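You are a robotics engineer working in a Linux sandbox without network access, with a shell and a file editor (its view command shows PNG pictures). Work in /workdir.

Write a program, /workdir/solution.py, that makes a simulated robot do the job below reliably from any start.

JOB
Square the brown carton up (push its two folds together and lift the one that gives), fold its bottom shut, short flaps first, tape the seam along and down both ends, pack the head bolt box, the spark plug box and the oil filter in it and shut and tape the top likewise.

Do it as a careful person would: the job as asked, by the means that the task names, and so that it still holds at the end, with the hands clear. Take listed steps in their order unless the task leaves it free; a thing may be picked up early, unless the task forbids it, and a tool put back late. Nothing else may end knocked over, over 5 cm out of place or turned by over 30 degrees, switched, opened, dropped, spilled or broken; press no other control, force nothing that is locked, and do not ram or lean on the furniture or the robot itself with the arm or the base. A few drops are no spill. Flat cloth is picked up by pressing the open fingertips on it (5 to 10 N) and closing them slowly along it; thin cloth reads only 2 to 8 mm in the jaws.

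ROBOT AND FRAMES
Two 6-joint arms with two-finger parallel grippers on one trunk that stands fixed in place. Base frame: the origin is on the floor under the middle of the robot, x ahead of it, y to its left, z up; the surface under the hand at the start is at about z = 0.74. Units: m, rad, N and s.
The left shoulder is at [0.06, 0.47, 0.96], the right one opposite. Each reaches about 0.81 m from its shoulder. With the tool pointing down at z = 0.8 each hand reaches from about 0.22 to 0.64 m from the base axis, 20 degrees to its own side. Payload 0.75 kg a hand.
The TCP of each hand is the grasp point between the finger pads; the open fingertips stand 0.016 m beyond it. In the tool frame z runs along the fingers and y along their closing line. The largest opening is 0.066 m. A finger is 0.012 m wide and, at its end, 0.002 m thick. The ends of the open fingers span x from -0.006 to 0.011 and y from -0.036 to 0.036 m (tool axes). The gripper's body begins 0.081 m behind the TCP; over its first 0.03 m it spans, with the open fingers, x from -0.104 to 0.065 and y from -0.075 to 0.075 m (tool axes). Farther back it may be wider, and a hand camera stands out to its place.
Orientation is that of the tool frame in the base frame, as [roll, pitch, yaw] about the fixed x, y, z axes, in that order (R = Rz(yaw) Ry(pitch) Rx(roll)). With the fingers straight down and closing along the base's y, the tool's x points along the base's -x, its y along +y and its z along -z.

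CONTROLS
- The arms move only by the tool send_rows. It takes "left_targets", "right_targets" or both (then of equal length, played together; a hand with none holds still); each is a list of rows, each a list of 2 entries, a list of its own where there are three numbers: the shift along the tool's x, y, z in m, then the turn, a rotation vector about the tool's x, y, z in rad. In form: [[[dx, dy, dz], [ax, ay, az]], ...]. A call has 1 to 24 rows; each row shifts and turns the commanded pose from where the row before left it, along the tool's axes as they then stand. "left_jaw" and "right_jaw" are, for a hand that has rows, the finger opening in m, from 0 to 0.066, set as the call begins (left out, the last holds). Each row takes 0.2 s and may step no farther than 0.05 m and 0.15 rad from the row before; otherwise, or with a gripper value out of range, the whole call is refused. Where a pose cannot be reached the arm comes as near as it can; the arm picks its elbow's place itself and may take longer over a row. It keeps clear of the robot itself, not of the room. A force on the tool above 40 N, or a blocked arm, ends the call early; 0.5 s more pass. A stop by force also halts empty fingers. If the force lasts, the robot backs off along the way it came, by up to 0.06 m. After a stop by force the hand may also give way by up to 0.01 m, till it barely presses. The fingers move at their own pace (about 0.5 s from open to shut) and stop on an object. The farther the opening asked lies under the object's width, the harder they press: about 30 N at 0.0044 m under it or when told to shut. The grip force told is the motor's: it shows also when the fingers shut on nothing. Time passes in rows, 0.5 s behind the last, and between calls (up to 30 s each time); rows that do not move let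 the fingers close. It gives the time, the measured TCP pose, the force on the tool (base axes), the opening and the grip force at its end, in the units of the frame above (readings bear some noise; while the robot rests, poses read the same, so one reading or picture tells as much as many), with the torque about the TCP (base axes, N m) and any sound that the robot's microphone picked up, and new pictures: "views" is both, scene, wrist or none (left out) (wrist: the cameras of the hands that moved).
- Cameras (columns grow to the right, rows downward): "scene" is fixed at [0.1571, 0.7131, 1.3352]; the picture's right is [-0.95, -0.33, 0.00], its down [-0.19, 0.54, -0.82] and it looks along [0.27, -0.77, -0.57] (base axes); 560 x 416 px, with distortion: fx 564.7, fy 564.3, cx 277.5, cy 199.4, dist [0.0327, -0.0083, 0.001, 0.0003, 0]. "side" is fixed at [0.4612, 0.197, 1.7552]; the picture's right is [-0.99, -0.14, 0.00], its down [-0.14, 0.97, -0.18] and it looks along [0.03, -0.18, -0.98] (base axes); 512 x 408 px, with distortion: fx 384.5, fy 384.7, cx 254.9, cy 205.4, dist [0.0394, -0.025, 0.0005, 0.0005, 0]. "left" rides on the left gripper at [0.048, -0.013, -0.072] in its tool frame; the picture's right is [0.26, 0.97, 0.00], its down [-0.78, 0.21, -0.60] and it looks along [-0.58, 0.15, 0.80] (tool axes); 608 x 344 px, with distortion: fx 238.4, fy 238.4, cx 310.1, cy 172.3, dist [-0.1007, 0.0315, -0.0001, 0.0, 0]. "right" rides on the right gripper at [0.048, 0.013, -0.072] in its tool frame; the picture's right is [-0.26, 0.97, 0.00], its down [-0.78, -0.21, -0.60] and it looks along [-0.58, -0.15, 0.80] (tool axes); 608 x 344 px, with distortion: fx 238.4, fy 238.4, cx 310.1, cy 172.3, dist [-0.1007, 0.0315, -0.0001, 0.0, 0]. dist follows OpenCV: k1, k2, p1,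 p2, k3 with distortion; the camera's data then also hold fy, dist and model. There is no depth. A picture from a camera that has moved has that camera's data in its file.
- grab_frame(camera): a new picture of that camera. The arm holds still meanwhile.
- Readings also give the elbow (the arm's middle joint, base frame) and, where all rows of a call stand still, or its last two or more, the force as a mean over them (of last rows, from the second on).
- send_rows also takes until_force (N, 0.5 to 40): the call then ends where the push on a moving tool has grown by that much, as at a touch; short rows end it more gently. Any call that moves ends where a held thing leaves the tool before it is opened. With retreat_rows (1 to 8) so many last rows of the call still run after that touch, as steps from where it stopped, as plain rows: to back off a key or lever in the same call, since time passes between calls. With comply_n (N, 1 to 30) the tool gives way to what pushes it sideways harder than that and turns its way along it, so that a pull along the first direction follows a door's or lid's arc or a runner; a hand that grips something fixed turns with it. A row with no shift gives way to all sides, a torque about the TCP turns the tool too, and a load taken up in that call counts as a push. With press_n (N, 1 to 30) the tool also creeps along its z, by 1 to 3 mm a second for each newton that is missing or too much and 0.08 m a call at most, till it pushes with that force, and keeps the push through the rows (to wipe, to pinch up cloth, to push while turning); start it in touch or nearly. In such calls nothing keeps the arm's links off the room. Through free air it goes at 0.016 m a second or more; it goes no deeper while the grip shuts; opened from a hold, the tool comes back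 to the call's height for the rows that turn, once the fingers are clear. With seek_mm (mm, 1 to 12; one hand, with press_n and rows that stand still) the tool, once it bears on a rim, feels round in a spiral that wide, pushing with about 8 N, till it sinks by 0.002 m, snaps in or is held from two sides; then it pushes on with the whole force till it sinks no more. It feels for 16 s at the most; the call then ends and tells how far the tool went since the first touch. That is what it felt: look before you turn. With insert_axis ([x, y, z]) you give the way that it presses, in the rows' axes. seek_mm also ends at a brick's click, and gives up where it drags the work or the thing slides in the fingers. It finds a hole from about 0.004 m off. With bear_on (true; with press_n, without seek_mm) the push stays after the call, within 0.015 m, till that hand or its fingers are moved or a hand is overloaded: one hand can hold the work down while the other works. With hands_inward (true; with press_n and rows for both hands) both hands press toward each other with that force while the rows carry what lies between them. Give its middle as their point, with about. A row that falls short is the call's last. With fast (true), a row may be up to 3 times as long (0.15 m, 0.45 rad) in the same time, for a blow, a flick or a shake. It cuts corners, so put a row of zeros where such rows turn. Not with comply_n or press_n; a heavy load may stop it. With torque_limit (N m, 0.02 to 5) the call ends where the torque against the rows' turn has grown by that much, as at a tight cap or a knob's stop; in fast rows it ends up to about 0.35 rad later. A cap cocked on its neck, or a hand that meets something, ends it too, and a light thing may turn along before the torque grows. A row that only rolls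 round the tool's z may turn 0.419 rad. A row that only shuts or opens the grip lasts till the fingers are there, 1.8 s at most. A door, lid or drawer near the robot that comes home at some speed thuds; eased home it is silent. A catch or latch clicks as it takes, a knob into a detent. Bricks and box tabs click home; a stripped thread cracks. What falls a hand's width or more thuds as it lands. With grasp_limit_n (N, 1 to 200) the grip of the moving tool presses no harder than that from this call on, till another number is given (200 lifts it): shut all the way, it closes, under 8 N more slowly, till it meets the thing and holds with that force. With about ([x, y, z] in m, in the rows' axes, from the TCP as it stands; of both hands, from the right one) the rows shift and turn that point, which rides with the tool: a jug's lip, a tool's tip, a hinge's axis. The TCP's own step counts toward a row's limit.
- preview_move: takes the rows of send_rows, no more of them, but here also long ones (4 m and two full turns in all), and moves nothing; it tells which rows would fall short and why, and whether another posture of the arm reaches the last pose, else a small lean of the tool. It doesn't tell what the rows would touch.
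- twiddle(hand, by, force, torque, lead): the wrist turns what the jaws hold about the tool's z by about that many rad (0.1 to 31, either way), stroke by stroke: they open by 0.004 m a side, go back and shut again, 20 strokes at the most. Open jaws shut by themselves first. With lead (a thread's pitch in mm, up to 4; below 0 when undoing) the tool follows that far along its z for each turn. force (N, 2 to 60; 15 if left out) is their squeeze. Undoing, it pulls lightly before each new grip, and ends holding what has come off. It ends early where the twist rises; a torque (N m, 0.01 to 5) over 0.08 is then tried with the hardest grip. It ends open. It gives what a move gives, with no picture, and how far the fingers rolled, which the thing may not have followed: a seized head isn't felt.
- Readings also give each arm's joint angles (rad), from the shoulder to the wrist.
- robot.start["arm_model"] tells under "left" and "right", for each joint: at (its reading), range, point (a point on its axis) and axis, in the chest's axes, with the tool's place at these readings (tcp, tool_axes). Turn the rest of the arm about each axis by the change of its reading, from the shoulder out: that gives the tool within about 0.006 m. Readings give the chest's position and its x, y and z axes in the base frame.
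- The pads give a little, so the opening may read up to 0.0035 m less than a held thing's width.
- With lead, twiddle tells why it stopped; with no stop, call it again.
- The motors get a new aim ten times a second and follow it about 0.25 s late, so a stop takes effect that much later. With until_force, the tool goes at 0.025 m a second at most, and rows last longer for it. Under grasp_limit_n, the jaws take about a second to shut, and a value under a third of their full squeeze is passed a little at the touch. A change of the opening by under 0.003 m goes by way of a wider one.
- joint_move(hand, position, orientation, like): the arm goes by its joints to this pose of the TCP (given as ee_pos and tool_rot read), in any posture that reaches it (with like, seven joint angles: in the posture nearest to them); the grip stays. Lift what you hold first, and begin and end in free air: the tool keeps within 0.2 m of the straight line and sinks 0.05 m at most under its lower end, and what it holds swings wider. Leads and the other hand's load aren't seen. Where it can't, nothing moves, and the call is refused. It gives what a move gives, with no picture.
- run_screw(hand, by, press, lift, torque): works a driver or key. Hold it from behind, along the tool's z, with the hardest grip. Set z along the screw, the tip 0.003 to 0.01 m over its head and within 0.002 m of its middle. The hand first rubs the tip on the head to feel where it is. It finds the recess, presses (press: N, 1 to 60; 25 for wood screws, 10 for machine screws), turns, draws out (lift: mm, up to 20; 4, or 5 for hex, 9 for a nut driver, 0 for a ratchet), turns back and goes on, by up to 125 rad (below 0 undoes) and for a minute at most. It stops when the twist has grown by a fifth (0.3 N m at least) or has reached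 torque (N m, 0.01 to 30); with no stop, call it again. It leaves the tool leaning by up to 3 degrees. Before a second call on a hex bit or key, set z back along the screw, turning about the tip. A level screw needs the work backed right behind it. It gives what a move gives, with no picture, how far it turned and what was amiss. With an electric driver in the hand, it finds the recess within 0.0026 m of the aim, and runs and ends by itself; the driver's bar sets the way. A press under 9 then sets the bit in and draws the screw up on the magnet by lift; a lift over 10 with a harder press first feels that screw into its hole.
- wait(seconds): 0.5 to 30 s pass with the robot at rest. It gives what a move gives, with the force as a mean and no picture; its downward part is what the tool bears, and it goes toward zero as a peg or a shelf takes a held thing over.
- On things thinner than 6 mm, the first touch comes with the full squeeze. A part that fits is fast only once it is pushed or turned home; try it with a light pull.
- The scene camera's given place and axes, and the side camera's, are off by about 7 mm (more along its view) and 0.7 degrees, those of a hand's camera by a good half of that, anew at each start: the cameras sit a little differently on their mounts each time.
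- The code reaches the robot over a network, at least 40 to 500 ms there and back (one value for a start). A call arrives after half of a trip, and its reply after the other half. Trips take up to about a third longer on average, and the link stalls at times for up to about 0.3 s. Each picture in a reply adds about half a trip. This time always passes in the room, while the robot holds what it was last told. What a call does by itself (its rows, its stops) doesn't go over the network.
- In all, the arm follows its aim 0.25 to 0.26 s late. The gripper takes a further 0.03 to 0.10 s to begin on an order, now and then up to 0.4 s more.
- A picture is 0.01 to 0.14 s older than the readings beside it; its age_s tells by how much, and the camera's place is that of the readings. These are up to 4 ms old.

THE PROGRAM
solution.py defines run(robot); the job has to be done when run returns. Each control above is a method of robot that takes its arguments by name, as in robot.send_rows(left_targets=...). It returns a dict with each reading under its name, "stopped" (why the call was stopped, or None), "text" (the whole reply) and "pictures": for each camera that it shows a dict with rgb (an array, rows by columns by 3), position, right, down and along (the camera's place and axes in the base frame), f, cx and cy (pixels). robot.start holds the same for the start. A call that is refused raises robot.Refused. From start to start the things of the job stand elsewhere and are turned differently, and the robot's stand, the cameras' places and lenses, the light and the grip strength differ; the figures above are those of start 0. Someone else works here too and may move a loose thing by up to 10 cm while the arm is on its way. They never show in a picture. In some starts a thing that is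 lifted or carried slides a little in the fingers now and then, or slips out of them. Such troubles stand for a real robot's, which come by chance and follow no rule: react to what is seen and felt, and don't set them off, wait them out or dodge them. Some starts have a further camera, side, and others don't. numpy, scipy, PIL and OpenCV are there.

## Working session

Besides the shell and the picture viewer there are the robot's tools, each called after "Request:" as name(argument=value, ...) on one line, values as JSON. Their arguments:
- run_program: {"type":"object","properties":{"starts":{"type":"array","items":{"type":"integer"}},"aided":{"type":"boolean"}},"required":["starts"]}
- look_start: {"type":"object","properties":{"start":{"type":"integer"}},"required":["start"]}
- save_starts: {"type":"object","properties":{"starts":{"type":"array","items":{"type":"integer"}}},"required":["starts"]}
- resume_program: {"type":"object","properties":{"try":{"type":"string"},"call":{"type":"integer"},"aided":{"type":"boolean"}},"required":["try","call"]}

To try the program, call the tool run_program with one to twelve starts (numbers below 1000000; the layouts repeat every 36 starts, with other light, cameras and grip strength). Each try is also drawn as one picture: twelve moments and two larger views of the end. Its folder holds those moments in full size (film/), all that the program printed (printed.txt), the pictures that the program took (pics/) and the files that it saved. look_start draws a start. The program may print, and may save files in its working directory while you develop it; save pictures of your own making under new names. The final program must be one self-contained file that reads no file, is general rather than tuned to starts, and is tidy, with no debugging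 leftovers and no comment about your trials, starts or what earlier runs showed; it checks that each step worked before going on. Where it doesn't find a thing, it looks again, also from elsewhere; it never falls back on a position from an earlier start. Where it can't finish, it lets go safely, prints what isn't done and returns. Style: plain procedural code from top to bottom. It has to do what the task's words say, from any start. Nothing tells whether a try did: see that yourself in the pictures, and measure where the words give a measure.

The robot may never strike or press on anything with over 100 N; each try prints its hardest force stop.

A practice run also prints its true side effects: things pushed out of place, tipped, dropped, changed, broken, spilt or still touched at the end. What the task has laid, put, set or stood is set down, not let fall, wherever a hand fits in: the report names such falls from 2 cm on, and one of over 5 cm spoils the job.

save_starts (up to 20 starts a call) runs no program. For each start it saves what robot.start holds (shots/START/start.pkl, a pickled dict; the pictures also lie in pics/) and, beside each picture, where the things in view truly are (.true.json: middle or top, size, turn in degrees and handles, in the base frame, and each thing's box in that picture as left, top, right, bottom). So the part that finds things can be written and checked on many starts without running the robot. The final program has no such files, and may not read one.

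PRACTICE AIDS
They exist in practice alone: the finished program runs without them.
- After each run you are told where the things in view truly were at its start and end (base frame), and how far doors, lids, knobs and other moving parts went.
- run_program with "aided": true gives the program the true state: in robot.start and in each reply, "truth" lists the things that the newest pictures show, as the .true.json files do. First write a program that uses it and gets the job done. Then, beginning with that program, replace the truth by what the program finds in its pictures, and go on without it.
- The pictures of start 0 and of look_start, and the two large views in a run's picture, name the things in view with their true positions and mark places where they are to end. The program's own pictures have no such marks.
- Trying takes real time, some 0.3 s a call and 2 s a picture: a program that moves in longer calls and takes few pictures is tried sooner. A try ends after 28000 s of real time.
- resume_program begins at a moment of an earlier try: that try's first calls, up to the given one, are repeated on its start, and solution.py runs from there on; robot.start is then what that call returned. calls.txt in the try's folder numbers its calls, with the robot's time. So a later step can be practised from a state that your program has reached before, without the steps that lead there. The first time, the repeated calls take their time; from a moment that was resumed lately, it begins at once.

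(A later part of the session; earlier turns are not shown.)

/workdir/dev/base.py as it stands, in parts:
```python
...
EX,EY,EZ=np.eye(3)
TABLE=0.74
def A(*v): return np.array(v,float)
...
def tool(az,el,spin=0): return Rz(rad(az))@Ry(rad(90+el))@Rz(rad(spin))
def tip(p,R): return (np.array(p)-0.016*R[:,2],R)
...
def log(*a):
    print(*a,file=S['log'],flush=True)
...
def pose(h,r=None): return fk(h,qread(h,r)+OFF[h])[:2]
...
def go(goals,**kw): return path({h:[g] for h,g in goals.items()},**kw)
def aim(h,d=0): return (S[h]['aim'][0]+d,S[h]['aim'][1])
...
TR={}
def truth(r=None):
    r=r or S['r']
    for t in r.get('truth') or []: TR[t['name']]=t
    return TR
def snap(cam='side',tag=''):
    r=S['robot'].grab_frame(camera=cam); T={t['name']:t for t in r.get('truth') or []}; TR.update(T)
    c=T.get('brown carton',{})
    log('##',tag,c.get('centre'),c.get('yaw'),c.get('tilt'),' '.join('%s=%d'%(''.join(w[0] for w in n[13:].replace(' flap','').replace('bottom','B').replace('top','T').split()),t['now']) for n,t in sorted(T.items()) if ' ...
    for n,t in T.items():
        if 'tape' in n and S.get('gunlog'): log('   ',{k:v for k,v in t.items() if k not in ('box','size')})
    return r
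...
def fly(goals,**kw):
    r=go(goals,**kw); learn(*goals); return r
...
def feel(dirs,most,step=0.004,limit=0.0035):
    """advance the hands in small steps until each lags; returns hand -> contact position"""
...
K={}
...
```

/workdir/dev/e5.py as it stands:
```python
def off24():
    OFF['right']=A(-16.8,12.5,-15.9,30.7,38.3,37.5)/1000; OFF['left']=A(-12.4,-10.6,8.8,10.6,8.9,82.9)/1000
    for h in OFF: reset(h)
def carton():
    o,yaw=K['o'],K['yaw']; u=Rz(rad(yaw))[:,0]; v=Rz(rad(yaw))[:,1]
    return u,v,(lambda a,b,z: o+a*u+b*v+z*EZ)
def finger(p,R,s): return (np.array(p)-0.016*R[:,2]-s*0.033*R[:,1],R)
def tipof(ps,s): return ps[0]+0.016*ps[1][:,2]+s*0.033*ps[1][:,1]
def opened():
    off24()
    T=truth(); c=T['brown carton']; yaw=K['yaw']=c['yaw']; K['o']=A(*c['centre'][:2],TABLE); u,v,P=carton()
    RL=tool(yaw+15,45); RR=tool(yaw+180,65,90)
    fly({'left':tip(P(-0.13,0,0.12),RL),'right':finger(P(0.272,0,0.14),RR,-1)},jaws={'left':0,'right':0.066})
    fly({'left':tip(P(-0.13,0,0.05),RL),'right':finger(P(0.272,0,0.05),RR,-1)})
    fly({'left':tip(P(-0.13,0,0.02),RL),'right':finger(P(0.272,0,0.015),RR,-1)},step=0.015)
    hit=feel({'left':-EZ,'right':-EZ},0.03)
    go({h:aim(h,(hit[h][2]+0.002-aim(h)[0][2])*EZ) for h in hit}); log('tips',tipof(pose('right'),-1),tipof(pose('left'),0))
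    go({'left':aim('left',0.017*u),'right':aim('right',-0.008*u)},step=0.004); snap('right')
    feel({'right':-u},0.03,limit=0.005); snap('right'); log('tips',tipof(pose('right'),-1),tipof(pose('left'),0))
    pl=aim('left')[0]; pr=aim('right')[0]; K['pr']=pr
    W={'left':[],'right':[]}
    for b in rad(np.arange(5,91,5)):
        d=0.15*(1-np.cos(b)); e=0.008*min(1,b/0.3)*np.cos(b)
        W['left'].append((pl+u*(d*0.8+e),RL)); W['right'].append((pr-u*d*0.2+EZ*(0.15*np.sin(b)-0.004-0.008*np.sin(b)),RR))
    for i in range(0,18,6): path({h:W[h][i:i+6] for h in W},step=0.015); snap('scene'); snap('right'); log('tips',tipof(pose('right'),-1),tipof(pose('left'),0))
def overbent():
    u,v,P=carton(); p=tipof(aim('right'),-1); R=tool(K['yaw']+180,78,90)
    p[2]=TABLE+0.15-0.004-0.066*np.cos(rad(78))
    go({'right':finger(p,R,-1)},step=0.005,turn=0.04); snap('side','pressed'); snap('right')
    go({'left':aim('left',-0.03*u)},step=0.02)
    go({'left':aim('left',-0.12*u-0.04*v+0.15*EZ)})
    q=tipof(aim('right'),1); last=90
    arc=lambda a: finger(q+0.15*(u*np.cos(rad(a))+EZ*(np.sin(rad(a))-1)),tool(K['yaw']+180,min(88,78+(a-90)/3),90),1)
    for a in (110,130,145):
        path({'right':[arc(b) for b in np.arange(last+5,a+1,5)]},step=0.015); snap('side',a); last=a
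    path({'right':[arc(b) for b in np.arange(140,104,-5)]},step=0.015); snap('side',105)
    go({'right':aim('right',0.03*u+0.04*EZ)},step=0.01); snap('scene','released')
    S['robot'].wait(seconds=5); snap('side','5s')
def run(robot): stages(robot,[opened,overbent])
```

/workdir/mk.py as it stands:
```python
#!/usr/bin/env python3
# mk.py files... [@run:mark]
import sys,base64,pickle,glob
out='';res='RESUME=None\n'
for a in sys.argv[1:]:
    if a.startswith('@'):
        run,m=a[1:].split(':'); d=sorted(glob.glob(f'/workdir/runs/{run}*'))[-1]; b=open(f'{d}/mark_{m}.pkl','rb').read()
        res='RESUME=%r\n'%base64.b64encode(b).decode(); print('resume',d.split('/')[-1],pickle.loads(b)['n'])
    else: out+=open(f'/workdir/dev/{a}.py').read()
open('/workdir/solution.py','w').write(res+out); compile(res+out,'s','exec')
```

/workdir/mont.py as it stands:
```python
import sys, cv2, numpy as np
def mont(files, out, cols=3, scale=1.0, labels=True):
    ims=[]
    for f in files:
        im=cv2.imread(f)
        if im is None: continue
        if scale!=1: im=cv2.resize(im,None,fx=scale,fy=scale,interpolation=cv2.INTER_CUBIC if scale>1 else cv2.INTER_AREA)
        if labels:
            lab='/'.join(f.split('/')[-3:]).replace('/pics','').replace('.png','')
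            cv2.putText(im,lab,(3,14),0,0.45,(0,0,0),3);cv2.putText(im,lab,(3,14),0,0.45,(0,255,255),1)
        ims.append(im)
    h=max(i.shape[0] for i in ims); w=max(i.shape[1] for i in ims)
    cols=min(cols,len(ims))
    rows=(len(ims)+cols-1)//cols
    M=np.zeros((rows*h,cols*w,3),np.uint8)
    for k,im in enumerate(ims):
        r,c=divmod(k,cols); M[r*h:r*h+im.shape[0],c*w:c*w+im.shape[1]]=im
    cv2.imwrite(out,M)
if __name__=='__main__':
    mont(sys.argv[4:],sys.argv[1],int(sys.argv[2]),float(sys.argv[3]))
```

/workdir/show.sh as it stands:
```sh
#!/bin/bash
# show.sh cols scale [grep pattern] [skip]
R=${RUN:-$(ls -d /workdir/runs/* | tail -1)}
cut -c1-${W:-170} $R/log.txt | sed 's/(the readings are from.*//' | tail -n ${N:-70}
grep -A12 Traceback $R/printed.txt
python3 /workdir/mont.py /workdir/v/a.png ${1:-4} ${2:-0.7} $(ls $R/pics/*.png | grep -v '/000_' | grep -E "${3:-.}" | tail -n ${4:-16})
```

View /workdir/v/a.png

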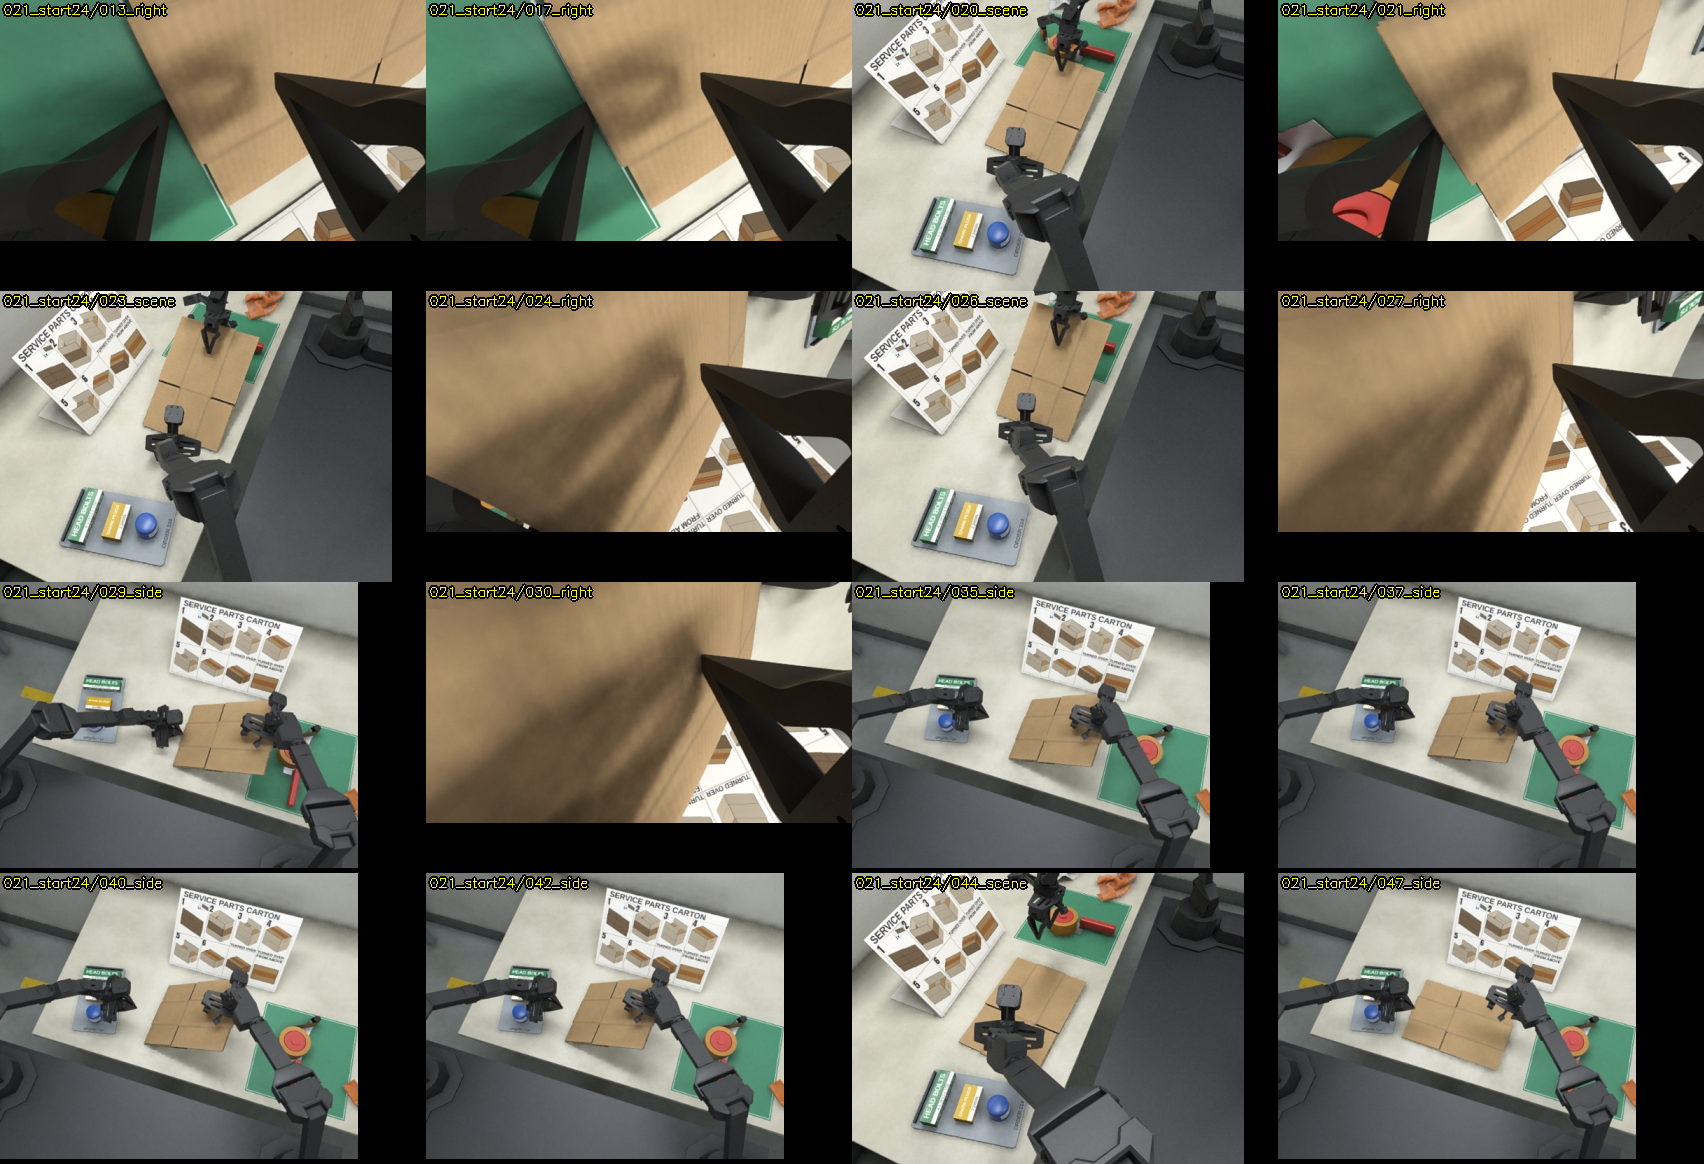

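```bash
cd /workdir; grep -v MARK runs/011_start24/log.txt | cut -c1-150 | sed -n 7,42p; grep feel runs/021_start24/log.txt | cut -c1-120 | tail -8; python3 - <<'E'
import cv2,numpy as np
a=cv2.imread('/workdir/runs/016_start24/pics/021_left.png')[0:130,170:330]; b=cv2.imread('/workdir/runs/016_start24/pics/021_left.png')[0:130,400:560]
c=cv2.imread('/workdir/runs/017_start24/pics/023_left.png')[0:130,200:360]
im=np.hstack([cv2.resize(x,None,fx=3.3,fy=3.3,interpolation=cv2.INTER_CUBIC) for x in (a,b,c)]); cv2.imwrite('/workdir/v/a.png',(255*(im/255.)**0.7).astype(np.uint8))
E
```

```text
feel l t 6.8 at [0.417 0.105 0.767] err [2 0 0] rot [-0.3 -0.1  0.2] F [-6  4  6] gap 0.0
feel r t 6.8 at [ 0.417 -0.32   0.769] err [1 0 0] rot [-0.   0.2  0.2] F [-7 -2  5] gap 0.0
feel l t 7.7 at [0.417 0.106 0.763] err [2 1 0] rot [-0.2 -0.1  0.4] F [-6  5  6] gap 0.0
feel r t 7.7 at [ 0.417 -0.32   0.764] err [ 1  0 -1] rot [-0.1  0.   0.1] F [-7 -2  5] gap 0.0
feel l t 8.5 at [0.417 0.106 0.761] err [2 1 2] rot [-0.4 -0.3  0.5] F [-8  6  8] gap 0.0
feel r t 8.5 at [ 0.417 -0.32   0.76 ] err [ 1  0 -1] rot [ 0.  -0.   0.2] F [-7 -2  5] gap 0.0
feel l t 9.4 at [0.418 0.105 0.761] err [3 0 6] rot [-0.7 -0.6  0.3] F [-10  11  14] gap 0.0
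feel r t 9.4 at [ 0.417 -0.32   0.756] err [ 1  1 -1] rot [0.  0.1 0.3] F [-8 -2  6] gap 0.0
feel r t 10.2 at [ 0.418 -0.319  0.756] err [2 1 3] rot [ 0.1 -0.5  0.5] F [-9 -5 15] gap 0.0
 l t 11.1 at [0.417 0.106 0.766] err [2 1 3] rot [-0.4 -0.4  0.2] F [ 7 -6 -7] gap 0.0
 r t 11.1 at [ 0.417 -0.319  0.761] err [1 1 3] rot [ 0.1 -0.4  0.5] F [ 8  2 -7] gap 0.0
 l t 12.8 at [0.417 0.09  0.762] err [ 2  2 -1] rot [-0.1 -0.4  0.5] F [-6  6  6] gap 0.0
 r t 12.8 at [ 0.416 -0.308  0.757] err [ 0  3 -1] rot [ 0.2 -0.1  0.4] F [-8 -2  4] gap 0.0
feel r t 13.6 at [ 0.416 -0.305  0.756] err [ 0  1 -2] rot [ 0.1 -0.1  0.5] F [-7 -3  4] gap 0.0
feel r t 14.4 at [ 0.418 -0.305  0.757] err [ 1 -2 -2] rot [-0.1 -0.1  0.2] F [-8 -6  6] gap 0.0
feel r t 15.3 at [ 0.419 -0.303  0.757] err [ 3 -5 -2] rot [-0.3 -0.2 -0.2] F [-7 -8  6] gap 0.0
 l t 17.1 at [0.43  0.082 0.762] err [15 17 -1] rot [ 0.6 -0.3  2.6] F [-8 24 11] gap 0.0
 r t 17.1 at [ 0.423 -0.304  0.827] err [  7 -10   2] rot [-0.8 -1.5 -0.7] F [  2 -13  -3] gap 0.0
##  None None None bB=0 bT=0 bw=177 fB=0 fT=0 lB=0 lT=0 lw=2
 l t 19.2 at [0.426 0.036 0.763] err [11 12 -1] rot [ 0.2 -0.1  1.7] F [-6 16  8] gap 0.0
 r t 19.2 at [ 0.421 -0.289  0.883] err [ 5 -6  6] rot [-0.2 -1.4 -0.1] F [-2 -6 -2] gap 0.0
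##  [0.425, -0.091, 0.742] -91.0 0 bB=0 bT=0 bw=120 fB=0 fT=0 lB=0 lT=0 lw=59 rB=0
 l t 21.3 at [ 0.422 -0.025  0.762] err [ 6  7 -1] rot [0.2 0.1 0.8] F [-6 11  9] gap 0.0
 r t 21.3 at [ 0.421 -0.271  0.906] err [ 4 -3 10] rot [ 0.2 -2.1  0.1] F [-3 -4  2] gap 0.0
##  [0.421, -0.155, 0.742] -90.0 0 bB=0 bT=0 bw=87 fB=0 fT=0 lB=0 lT=0 lw=92 rB=0
 l t 22.6 at [0.418 0.001 0.764] err [3 3 1] rot [ 0.2 -0.   0.3] F [ 7 -8 -8] gap 0.0
##  [0.421, -0.154, 0.742] -90.0 0 bB=0 bT=0 bw=88 fB=0 fT=0 lB=0 lT=0 lw=92 rB=0
 l t 24.6 at [0.336 0.06  0.914] err [1 2 1] rot [-0.2 -0.2  0.2] F [ 7 -7 -4] gap 0.0
 r t 26.1 at [ 0.418 -0.217  0.89 ] err [2 0 3] rot [-0.1 -0.6  0.1] F [-7 -6  2] gap 0.0
## 110 None None None bB=0 bT=0 bw=79 fB=0 fT=0 lB=0 lT=0 lw=101 rB=0
 r t 27.8 at [ 0.418 -0.172  0.861] err [ 2 -1  0] rot [-0.3 -0.5  0.1] F [-8 -4  3] gap 0.0
## 130 None None None bB=0 bT=0 bw=127 fB=0 fT=0 lB=0 lT=0 lw=52 rB=0
 r t 29.3 at [ 0.417 -0.146  0.833] err [ 1 -1  0] rot [-0.3 -0.8  0.3] F [-7 -6  3] gap 0.0
## 145 None None None bB=0 bT=0 bw=135 fB=0 fT=0 lB=0 lT=0 lw=44 rB=0
 r t 31.5 at [ 0.417 -0.217  0.89 ] err [1 0 3] rot [ 0.1 -0.8  0.2] F [10  5 -4] gap 0.0
## 110 None None None bB=0 bT=0 bw=135 fB=0 fT=0 lB=0 lT=0 lw=44 rB=0
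feel l t 8.7 at [0.415 0.104 0.761] err [ 0 -1  2] rot [-0.4 -0.1 -0.2] F [-9  9 12] gap 0.0
feel r t 8.7 at [ 0.414 -0.284  0.769] err [-4  1 -2] rot [-0.1  0.7  0.3] F [-6 -2  4] gap 0.0659
feel l t 9.7 at [0.416 0.103 0.761] err [ 1 -2  6] rot [-0.8 -0.4 -0.3] F [-10  10  15] gap 0.0
feel r t 9.7 at [ 0.417 -0.283  0.767] err [-1  1  0] rot [ 0.3  0.  -0. ] F [-2 -1  4] gap 0.0659
feel r t 10.6 at [ 0.418 -0.284  0.767] err [0 1 4] rot [ 0.4  0.1 -0.4] F [-12  -5  15] gap 0.0659
feel r t 14.1 at [ 0.419 -0.271  0.769] err [1 2 0] rot [ 0.  -0.2  0.1] F [-9 -4  4] gap 0.0659
feel r t 15.0 at [ 0.42  -0.27   0.769] err [ 2 -1  0] rot [-0.2 -0.2 -0. ] F [-9 -6  4] gap 0.0659
feel r t 15.8 at [ 0.42  -0.269  0.769] err [ 2 -4 -1] rot [-0.5 -0.2 -0.1] F [ -9 -10   6] gap 0.0659
```

View /workdir/v/a.png

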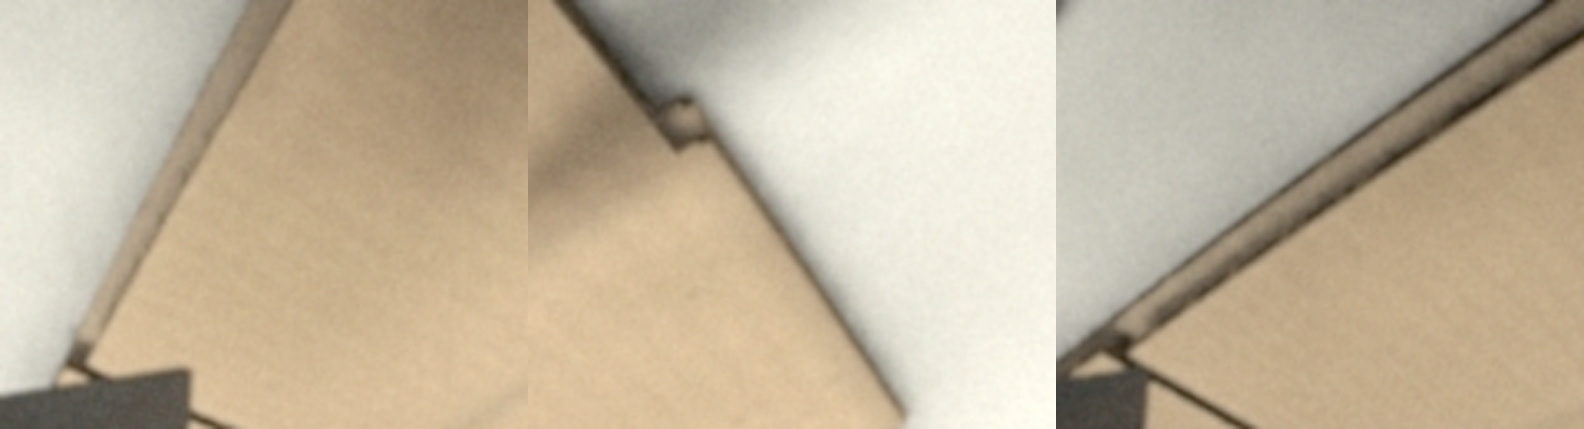

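```bash
cd /workdir
python3 - <<'E'
s=open('dev/e5.py').read()
i=s.index('def opened'); j=s.index('def overbent')
s=s[:i]+'''def placed():
    off24()
    T=truth(); c=T['brown carton']; yaw=K['yaw']=c['yaw']; K['o']=A(*c['centre'][:2],TABLE); u,v,P=carton()
    RL=tool(yaw+15,45); RR=tool(yaw+180,70,90)
    fly({'left':tip(P(-0.13,0,0.12),RL),'right':finger(P(0.272,0,0.14),RR,-1)},jaws={'left':0,'right':0.066})
    fly({'left':tip(P(-0.13,0,0.05),RL),'right':finger(P(0.272,0,0.05),RR,-1)})
    fly({'left':tip(P(-0.13,0,0.02),RL),'right':finger(P(0.272,0,0.015),RR,-1)},step=0.015)
    hit=feel({'left':-EZ,'right':-EZ},0.03)
    go({h:aim(h,(hit[h][2]+0.002-aim(h)[0][2])*EZ) for h in hit}); log('tips',tipof(pose('right'),-1),tipof(pose('left'),0))
    go({'left':aim('left',0.017*u),'right':aim('right',-0.008*u)},step=0.004)
    feel({'right':-u},0.03,limit=0.005); snap('right'); log('tips',tipof(pose('right'),-1),tipof(pose('left'),0))
def opened():
    u,v,P=carton()
    go({'right':aim('right',0.018*EZ-0.002*u),'left':aim('left')},step=0.005)
    for k in range(9):
        go({'right':aim('right',-0.004*u),'left':aim('left')},step=0.004); snap('right')
        if TR['brown carton back wall']['now']<175: break
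'''+s[j:].replace('[opened,overbent]','[placed,opened]')
open('dev/e5.py','w').write(s)
E
python3 mk.py base e5
```

```text
(no output)
```

Request:
run_program(starts=[24], aided=true)

```text
start 24: the program ran to its end; ended at 28 s after 34 calls; force stops 0; side effects: parts carton right is still touched; parts carton left is still touched; picture: runs/022_start24/film.png
truly, at the start (base frame, m): brown carton middle [0.418, -0.036, 0.742], turned -90.0 degrees; head bolt box middle [0.532, 0.33, 0.763], turned -78.0 degrees; brown carton inside top [0.373, -0.036, 0.818], turned -90.0 degrees; spark plug box middle [0.454, 0.313, 0.761], turned -78.0 degrees; oil filter middle [0.376, 0.297, 0.775], turned -78.0 degrees; order board middle [0.449, 0.312, 0.749], turned -78.0 degrees; brown carton left bottom flap middle [0.333, -0.001, 0.748], turned to 0.0 degrees (shut 90.0, open 0.0); brown carton front bottom flap middle [0.329, -0.036, 0.742], turned to 0.0 degrees (shut 90.0, open 0.0); brown carton left wall middle [0.418, -0.001, 0.748], turned to 2.0 degrees (shut 90.0, open 0.0); brown carton back bottom flap middle [0.329, -0.186, 0.751], turned to 0.0 degrees (shut 90.0, open 0.0); brown carton back wall middle [0.418, -0.186, 0.751], turned to 178.0 degrees (shut 90.0, open 0.0); brown carton left top flap middle [0.503, -0.001, 0.748], turned to 0.0 degrees (shut 90.0, open 0.0); brown carton front top flap middle [0.507, -0.036, 0.742], turned to 0.0 degrees (shut 90.0, open 0.0); brown carton back top flap middle [0.507, -0.186, 0.751], turned to 0.0 degrees (shut 90.0, open 0.0); red tape gun middle [0.448, -0.42, 0.769], turned 0.0 degrees
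truly, at the end (base frame, m): head bolt box middle [0.532, 0.33, 0.763], turned -78.0 degrees; brown carton inside top [0.385, -0.018, 0.822], turned -91.0 degrees; spark plug box middle [0.454, 0.313, 0.761], turned -78.0 degrees; oil filter middle [0.376, 0.297, 0.775], turned -78.0 degrees; brown carton back wall middle [0.427, -0.171, 0.759], turned to 178.0 degrees (shut 90.0, open 0.0); brown carton left wall middle [0.43, 0.014, 0.75], turned to 2.0 degrees (shut 90.0, open 0.0); brown carton left bottom flap middle [0.345, 0.015, 0.75], turned to 0.0 degrees (shut 90.0, open 0.0); brown carton back top flap middle [0.516, -0.172, 0.759], turned to 0.0 degrees (shut 90.0, open 0.0); brown carton left top flap middle [0.515, 0.013, 0.75], turned to 0.0 degrees (shut 90.0, open 0.0); brown carton back bottom flap middle [0.339, -0.169, 0.759], turned to 0.0 degrees (shut 90.0, open 0.0); brown carton front bottom flap middle [0.341, -0.02, 0.745], turned to 0.0 degrees (shut 90.0, open 0.0); brown carton front top flap middle [0.519, -0.023, 0.745], turned to 0.0 degrees (shut 90.0, open 0.0); red tape gun middle [0.448, -0.42, 0.769], turned 0.0 degrees; order board middle [0.449, 0.312, 0.749], turned -78.0 degrees; leaflet middle [0.768, -0.101, 0.873], turned -90.0 degrees
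truly, parts that move: brown carton left bottom flap turns from 90 (shut) to 0 (open) degrees: 0 at the start, 0 to 0 on the way, 0 at the end; brown carton front bottom flap turns from 90 (shut) to 0 (open) degrees: 0 at the start, 0 to 0 on the way, 0 at the end; brown carton left wall turns from 90 (shut) to 0 (open) degrees: 2 at the start, 2 to 2 on the way, 2 at the end; brown carton back bottom flap turns from 90 (shut) to 0 (open) degrees: 0 at the start, 0 to 0 on the way, 0 at the end; brown carton back wall turns from 90 (shut) to 0 (open) degrees: 178 at the start, 178 to 178 on the way, 178 at the end; brown carton left top flap turns from 90 (shut) to 0 (open) degrees: 0 at the start, 0 to 0 on the way, 0 at the end; brown carton front top flap turns from 90 (shut) to 0 (open) degrees: 0 at the start, 0 to 0 on the way, 0 at the end; brown carton back top flap turns from 90 (shut) to 0 (open) degrees: 0 at the start, 0 to 0 on the way, 0 at the end
```

```bash
cd /workdir; N=36 W=220 ./show.sh 4 0.7 . 4 | grep -v ^feel
```

```text
##  [0.42, -0.032, 0.742] -90.0 0 bB=0 bT=0 bw=178 fB=0 fT=0 lB=0 lT=0 lw=2
tips [ 0.41871821 -0.28991201  0.73978734] [0.42144423 0.0805491  0.75106484]
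MARK placed 15
 r t 18.0 at [ 0.42  -0.263  0.786] err [ 2 -6  0] rot [-0.5 -0.2  0.3] F [-1 -8 -6] gap 0.0659
 l t 18.0 at [0.419 0.092 0.762] err [ 4  4 -1] rot [-0.2 -0.3  0.9] F [-5  9  6] gap 0.0
 r t 18.9 at [ 0.42  -0.262  0.784] err [ 2 -9 -1] rot [-0.7  0.   0.3] F [ -6 -14   3] gap 0.0659
 l t 18.9 at [0.42  0.093 0.762] err [ 5  5 -1] rot [-0.1 -0.3  1.1] F [-4  9  6] gap 0.0
##  [0.421, -0.03, 0.747] -90.0 3 bB=0 bT=0 bw=178 fB=0 fT=0 lB=0 lT=0 lw=2
 r t 19.9 at [ 0.42  -0.261  0.782] err [  2 -12  -3] rot [-0.9  0.2  0.3] F [ -8 -17   4] gap 0.0659
 l t 19.9 at [0.421 0.094 0.762] err [ 6  6 -1] rot [ 0.  -0.3  1.2] F [-4 11  7] gap 0.0
##  [0.422, -0.029, 0.746] -91.0 2 bB=0 bT=0 bw=178 fB=0 fT=0 lB=0 lT=0 lw=2
 r t 21.0 at [ 0.421 -0.259  0.781] err [  3 -15  -4] rot [-1.1  0.2  0.1] F [ -8 -20   4] gap 0.0662
 l t 21.0 at [0.423 0.095 0.762] err [ 7  7 -1] rot [ 0.  -0.4  1.5] F [-4 13  8] gap 0.0
##  [0.423, -0.028, 0.746] -91.0 2 bB=0 bT=0 bw=178 fB=0 fT=0 lB=0 lT=0 lw=2
 r t 22.1 at [ 0.421 -0.258  0.78 ] err [  3 -18  -5] rot [-1.2  0.3 -0.1] F [-10 -21   4] gap 0.0662
 l t 22.1 at [0.424 0.096 0.762] err [ 9  8 -1] rot [-0.  -0.4  1.6] F [-5 14 10] gap 0.0
##  [0.424, -0.027, 0.746] -91.0 2 bB=0 bT=0 bw=178 fB=0 fT=0 lB=0 lT=0 lw=2
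 r t 23.1 at [ 0.423 -0.257  0.779] err [  5 -20  -6] rot [-1.5  0.2 -0.2] F [ -9 -24   4] gap 0.0662
 l t 23.1 at [0.425 0.097 0.762] err [10  9 -1] rot [ 0.  -0.4  1.8] F [-4 16  9] gap 0.0
##  [0.426, -0.026, 0.746] -91.0 2 bB=0 bT=0 bw=178 fB=0 fT=0 lB=0 lT=0 lw=2
 r t 24.2 at [ 0.424 -0.256  0.779] err [  6 -23  -6] rot [-1.7  0.3 -0.2] F [ -9 -25   3] gap 0.0662
 l t 24.2 at [0.426 0.098 0.762] err [11 10 -1] rot [ 0.1 -0.4  1.9] F [-3 18 10] gap 0.0
##  [0.427, -0.025, 0.746] -91.0 2 bB=0 bT=0 bw=178 fB=0 fT=0 lB=0 lT=0 lw=2
 r t 25.3 at [ 0.425 -0.254  0.778] err [  7 -26  -7] rot [-1.8  0.3 -0.4] F [ -9 -27   3] gap 0.0662
 l t 25.3 at [0.428 0.1   0.762] err [13 12 -1] rot [ 0.1 -0.5  2.2] F [-3 19 12] gap 0.0
##  [0.428, -0.023, 0.745] -91.0 2 bB=0 bT=0 bw=178 fB=0 fT=0 lB=0 lT=0 lw=2
 r t 26.4 at [ 0.426 -0.253  0.778] err [  8 -28  -7] rot [-2.   0.2 -0.5] F [-10 -31   3] gap 0.0662
 l t 26.4 at [0.429 0.101 0.762] err [14 13 -1] rot [ 0.1 -0.5  2.4] F [-3 20 11] gap 0.0
##  [0.429, -0.022, 0.745] -91.0 2 bB=0 bT=0 bw=178 fB=0 fT=0 lB=0 lT=0 lw=2
 r t 27.4 at [ 0.426 -0.252  0.777] err [  8 -32  -8] rot [-2.2  0.3 -0.8] F [-10 -33   3] gap 0.0662
 l t 27.4 at [0.429 0.102 0.762] err [14 14 -1] rot [ 0.2 -0.5  2.5] F [-3 21 12] gap 0.0
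##  [0.43, -0.021, 0.745] -91.0 2 bB=0 bT=0 bw=178 fB=0 fT=0 lB=0 lT=0 lw=2
MARK opened 34
```

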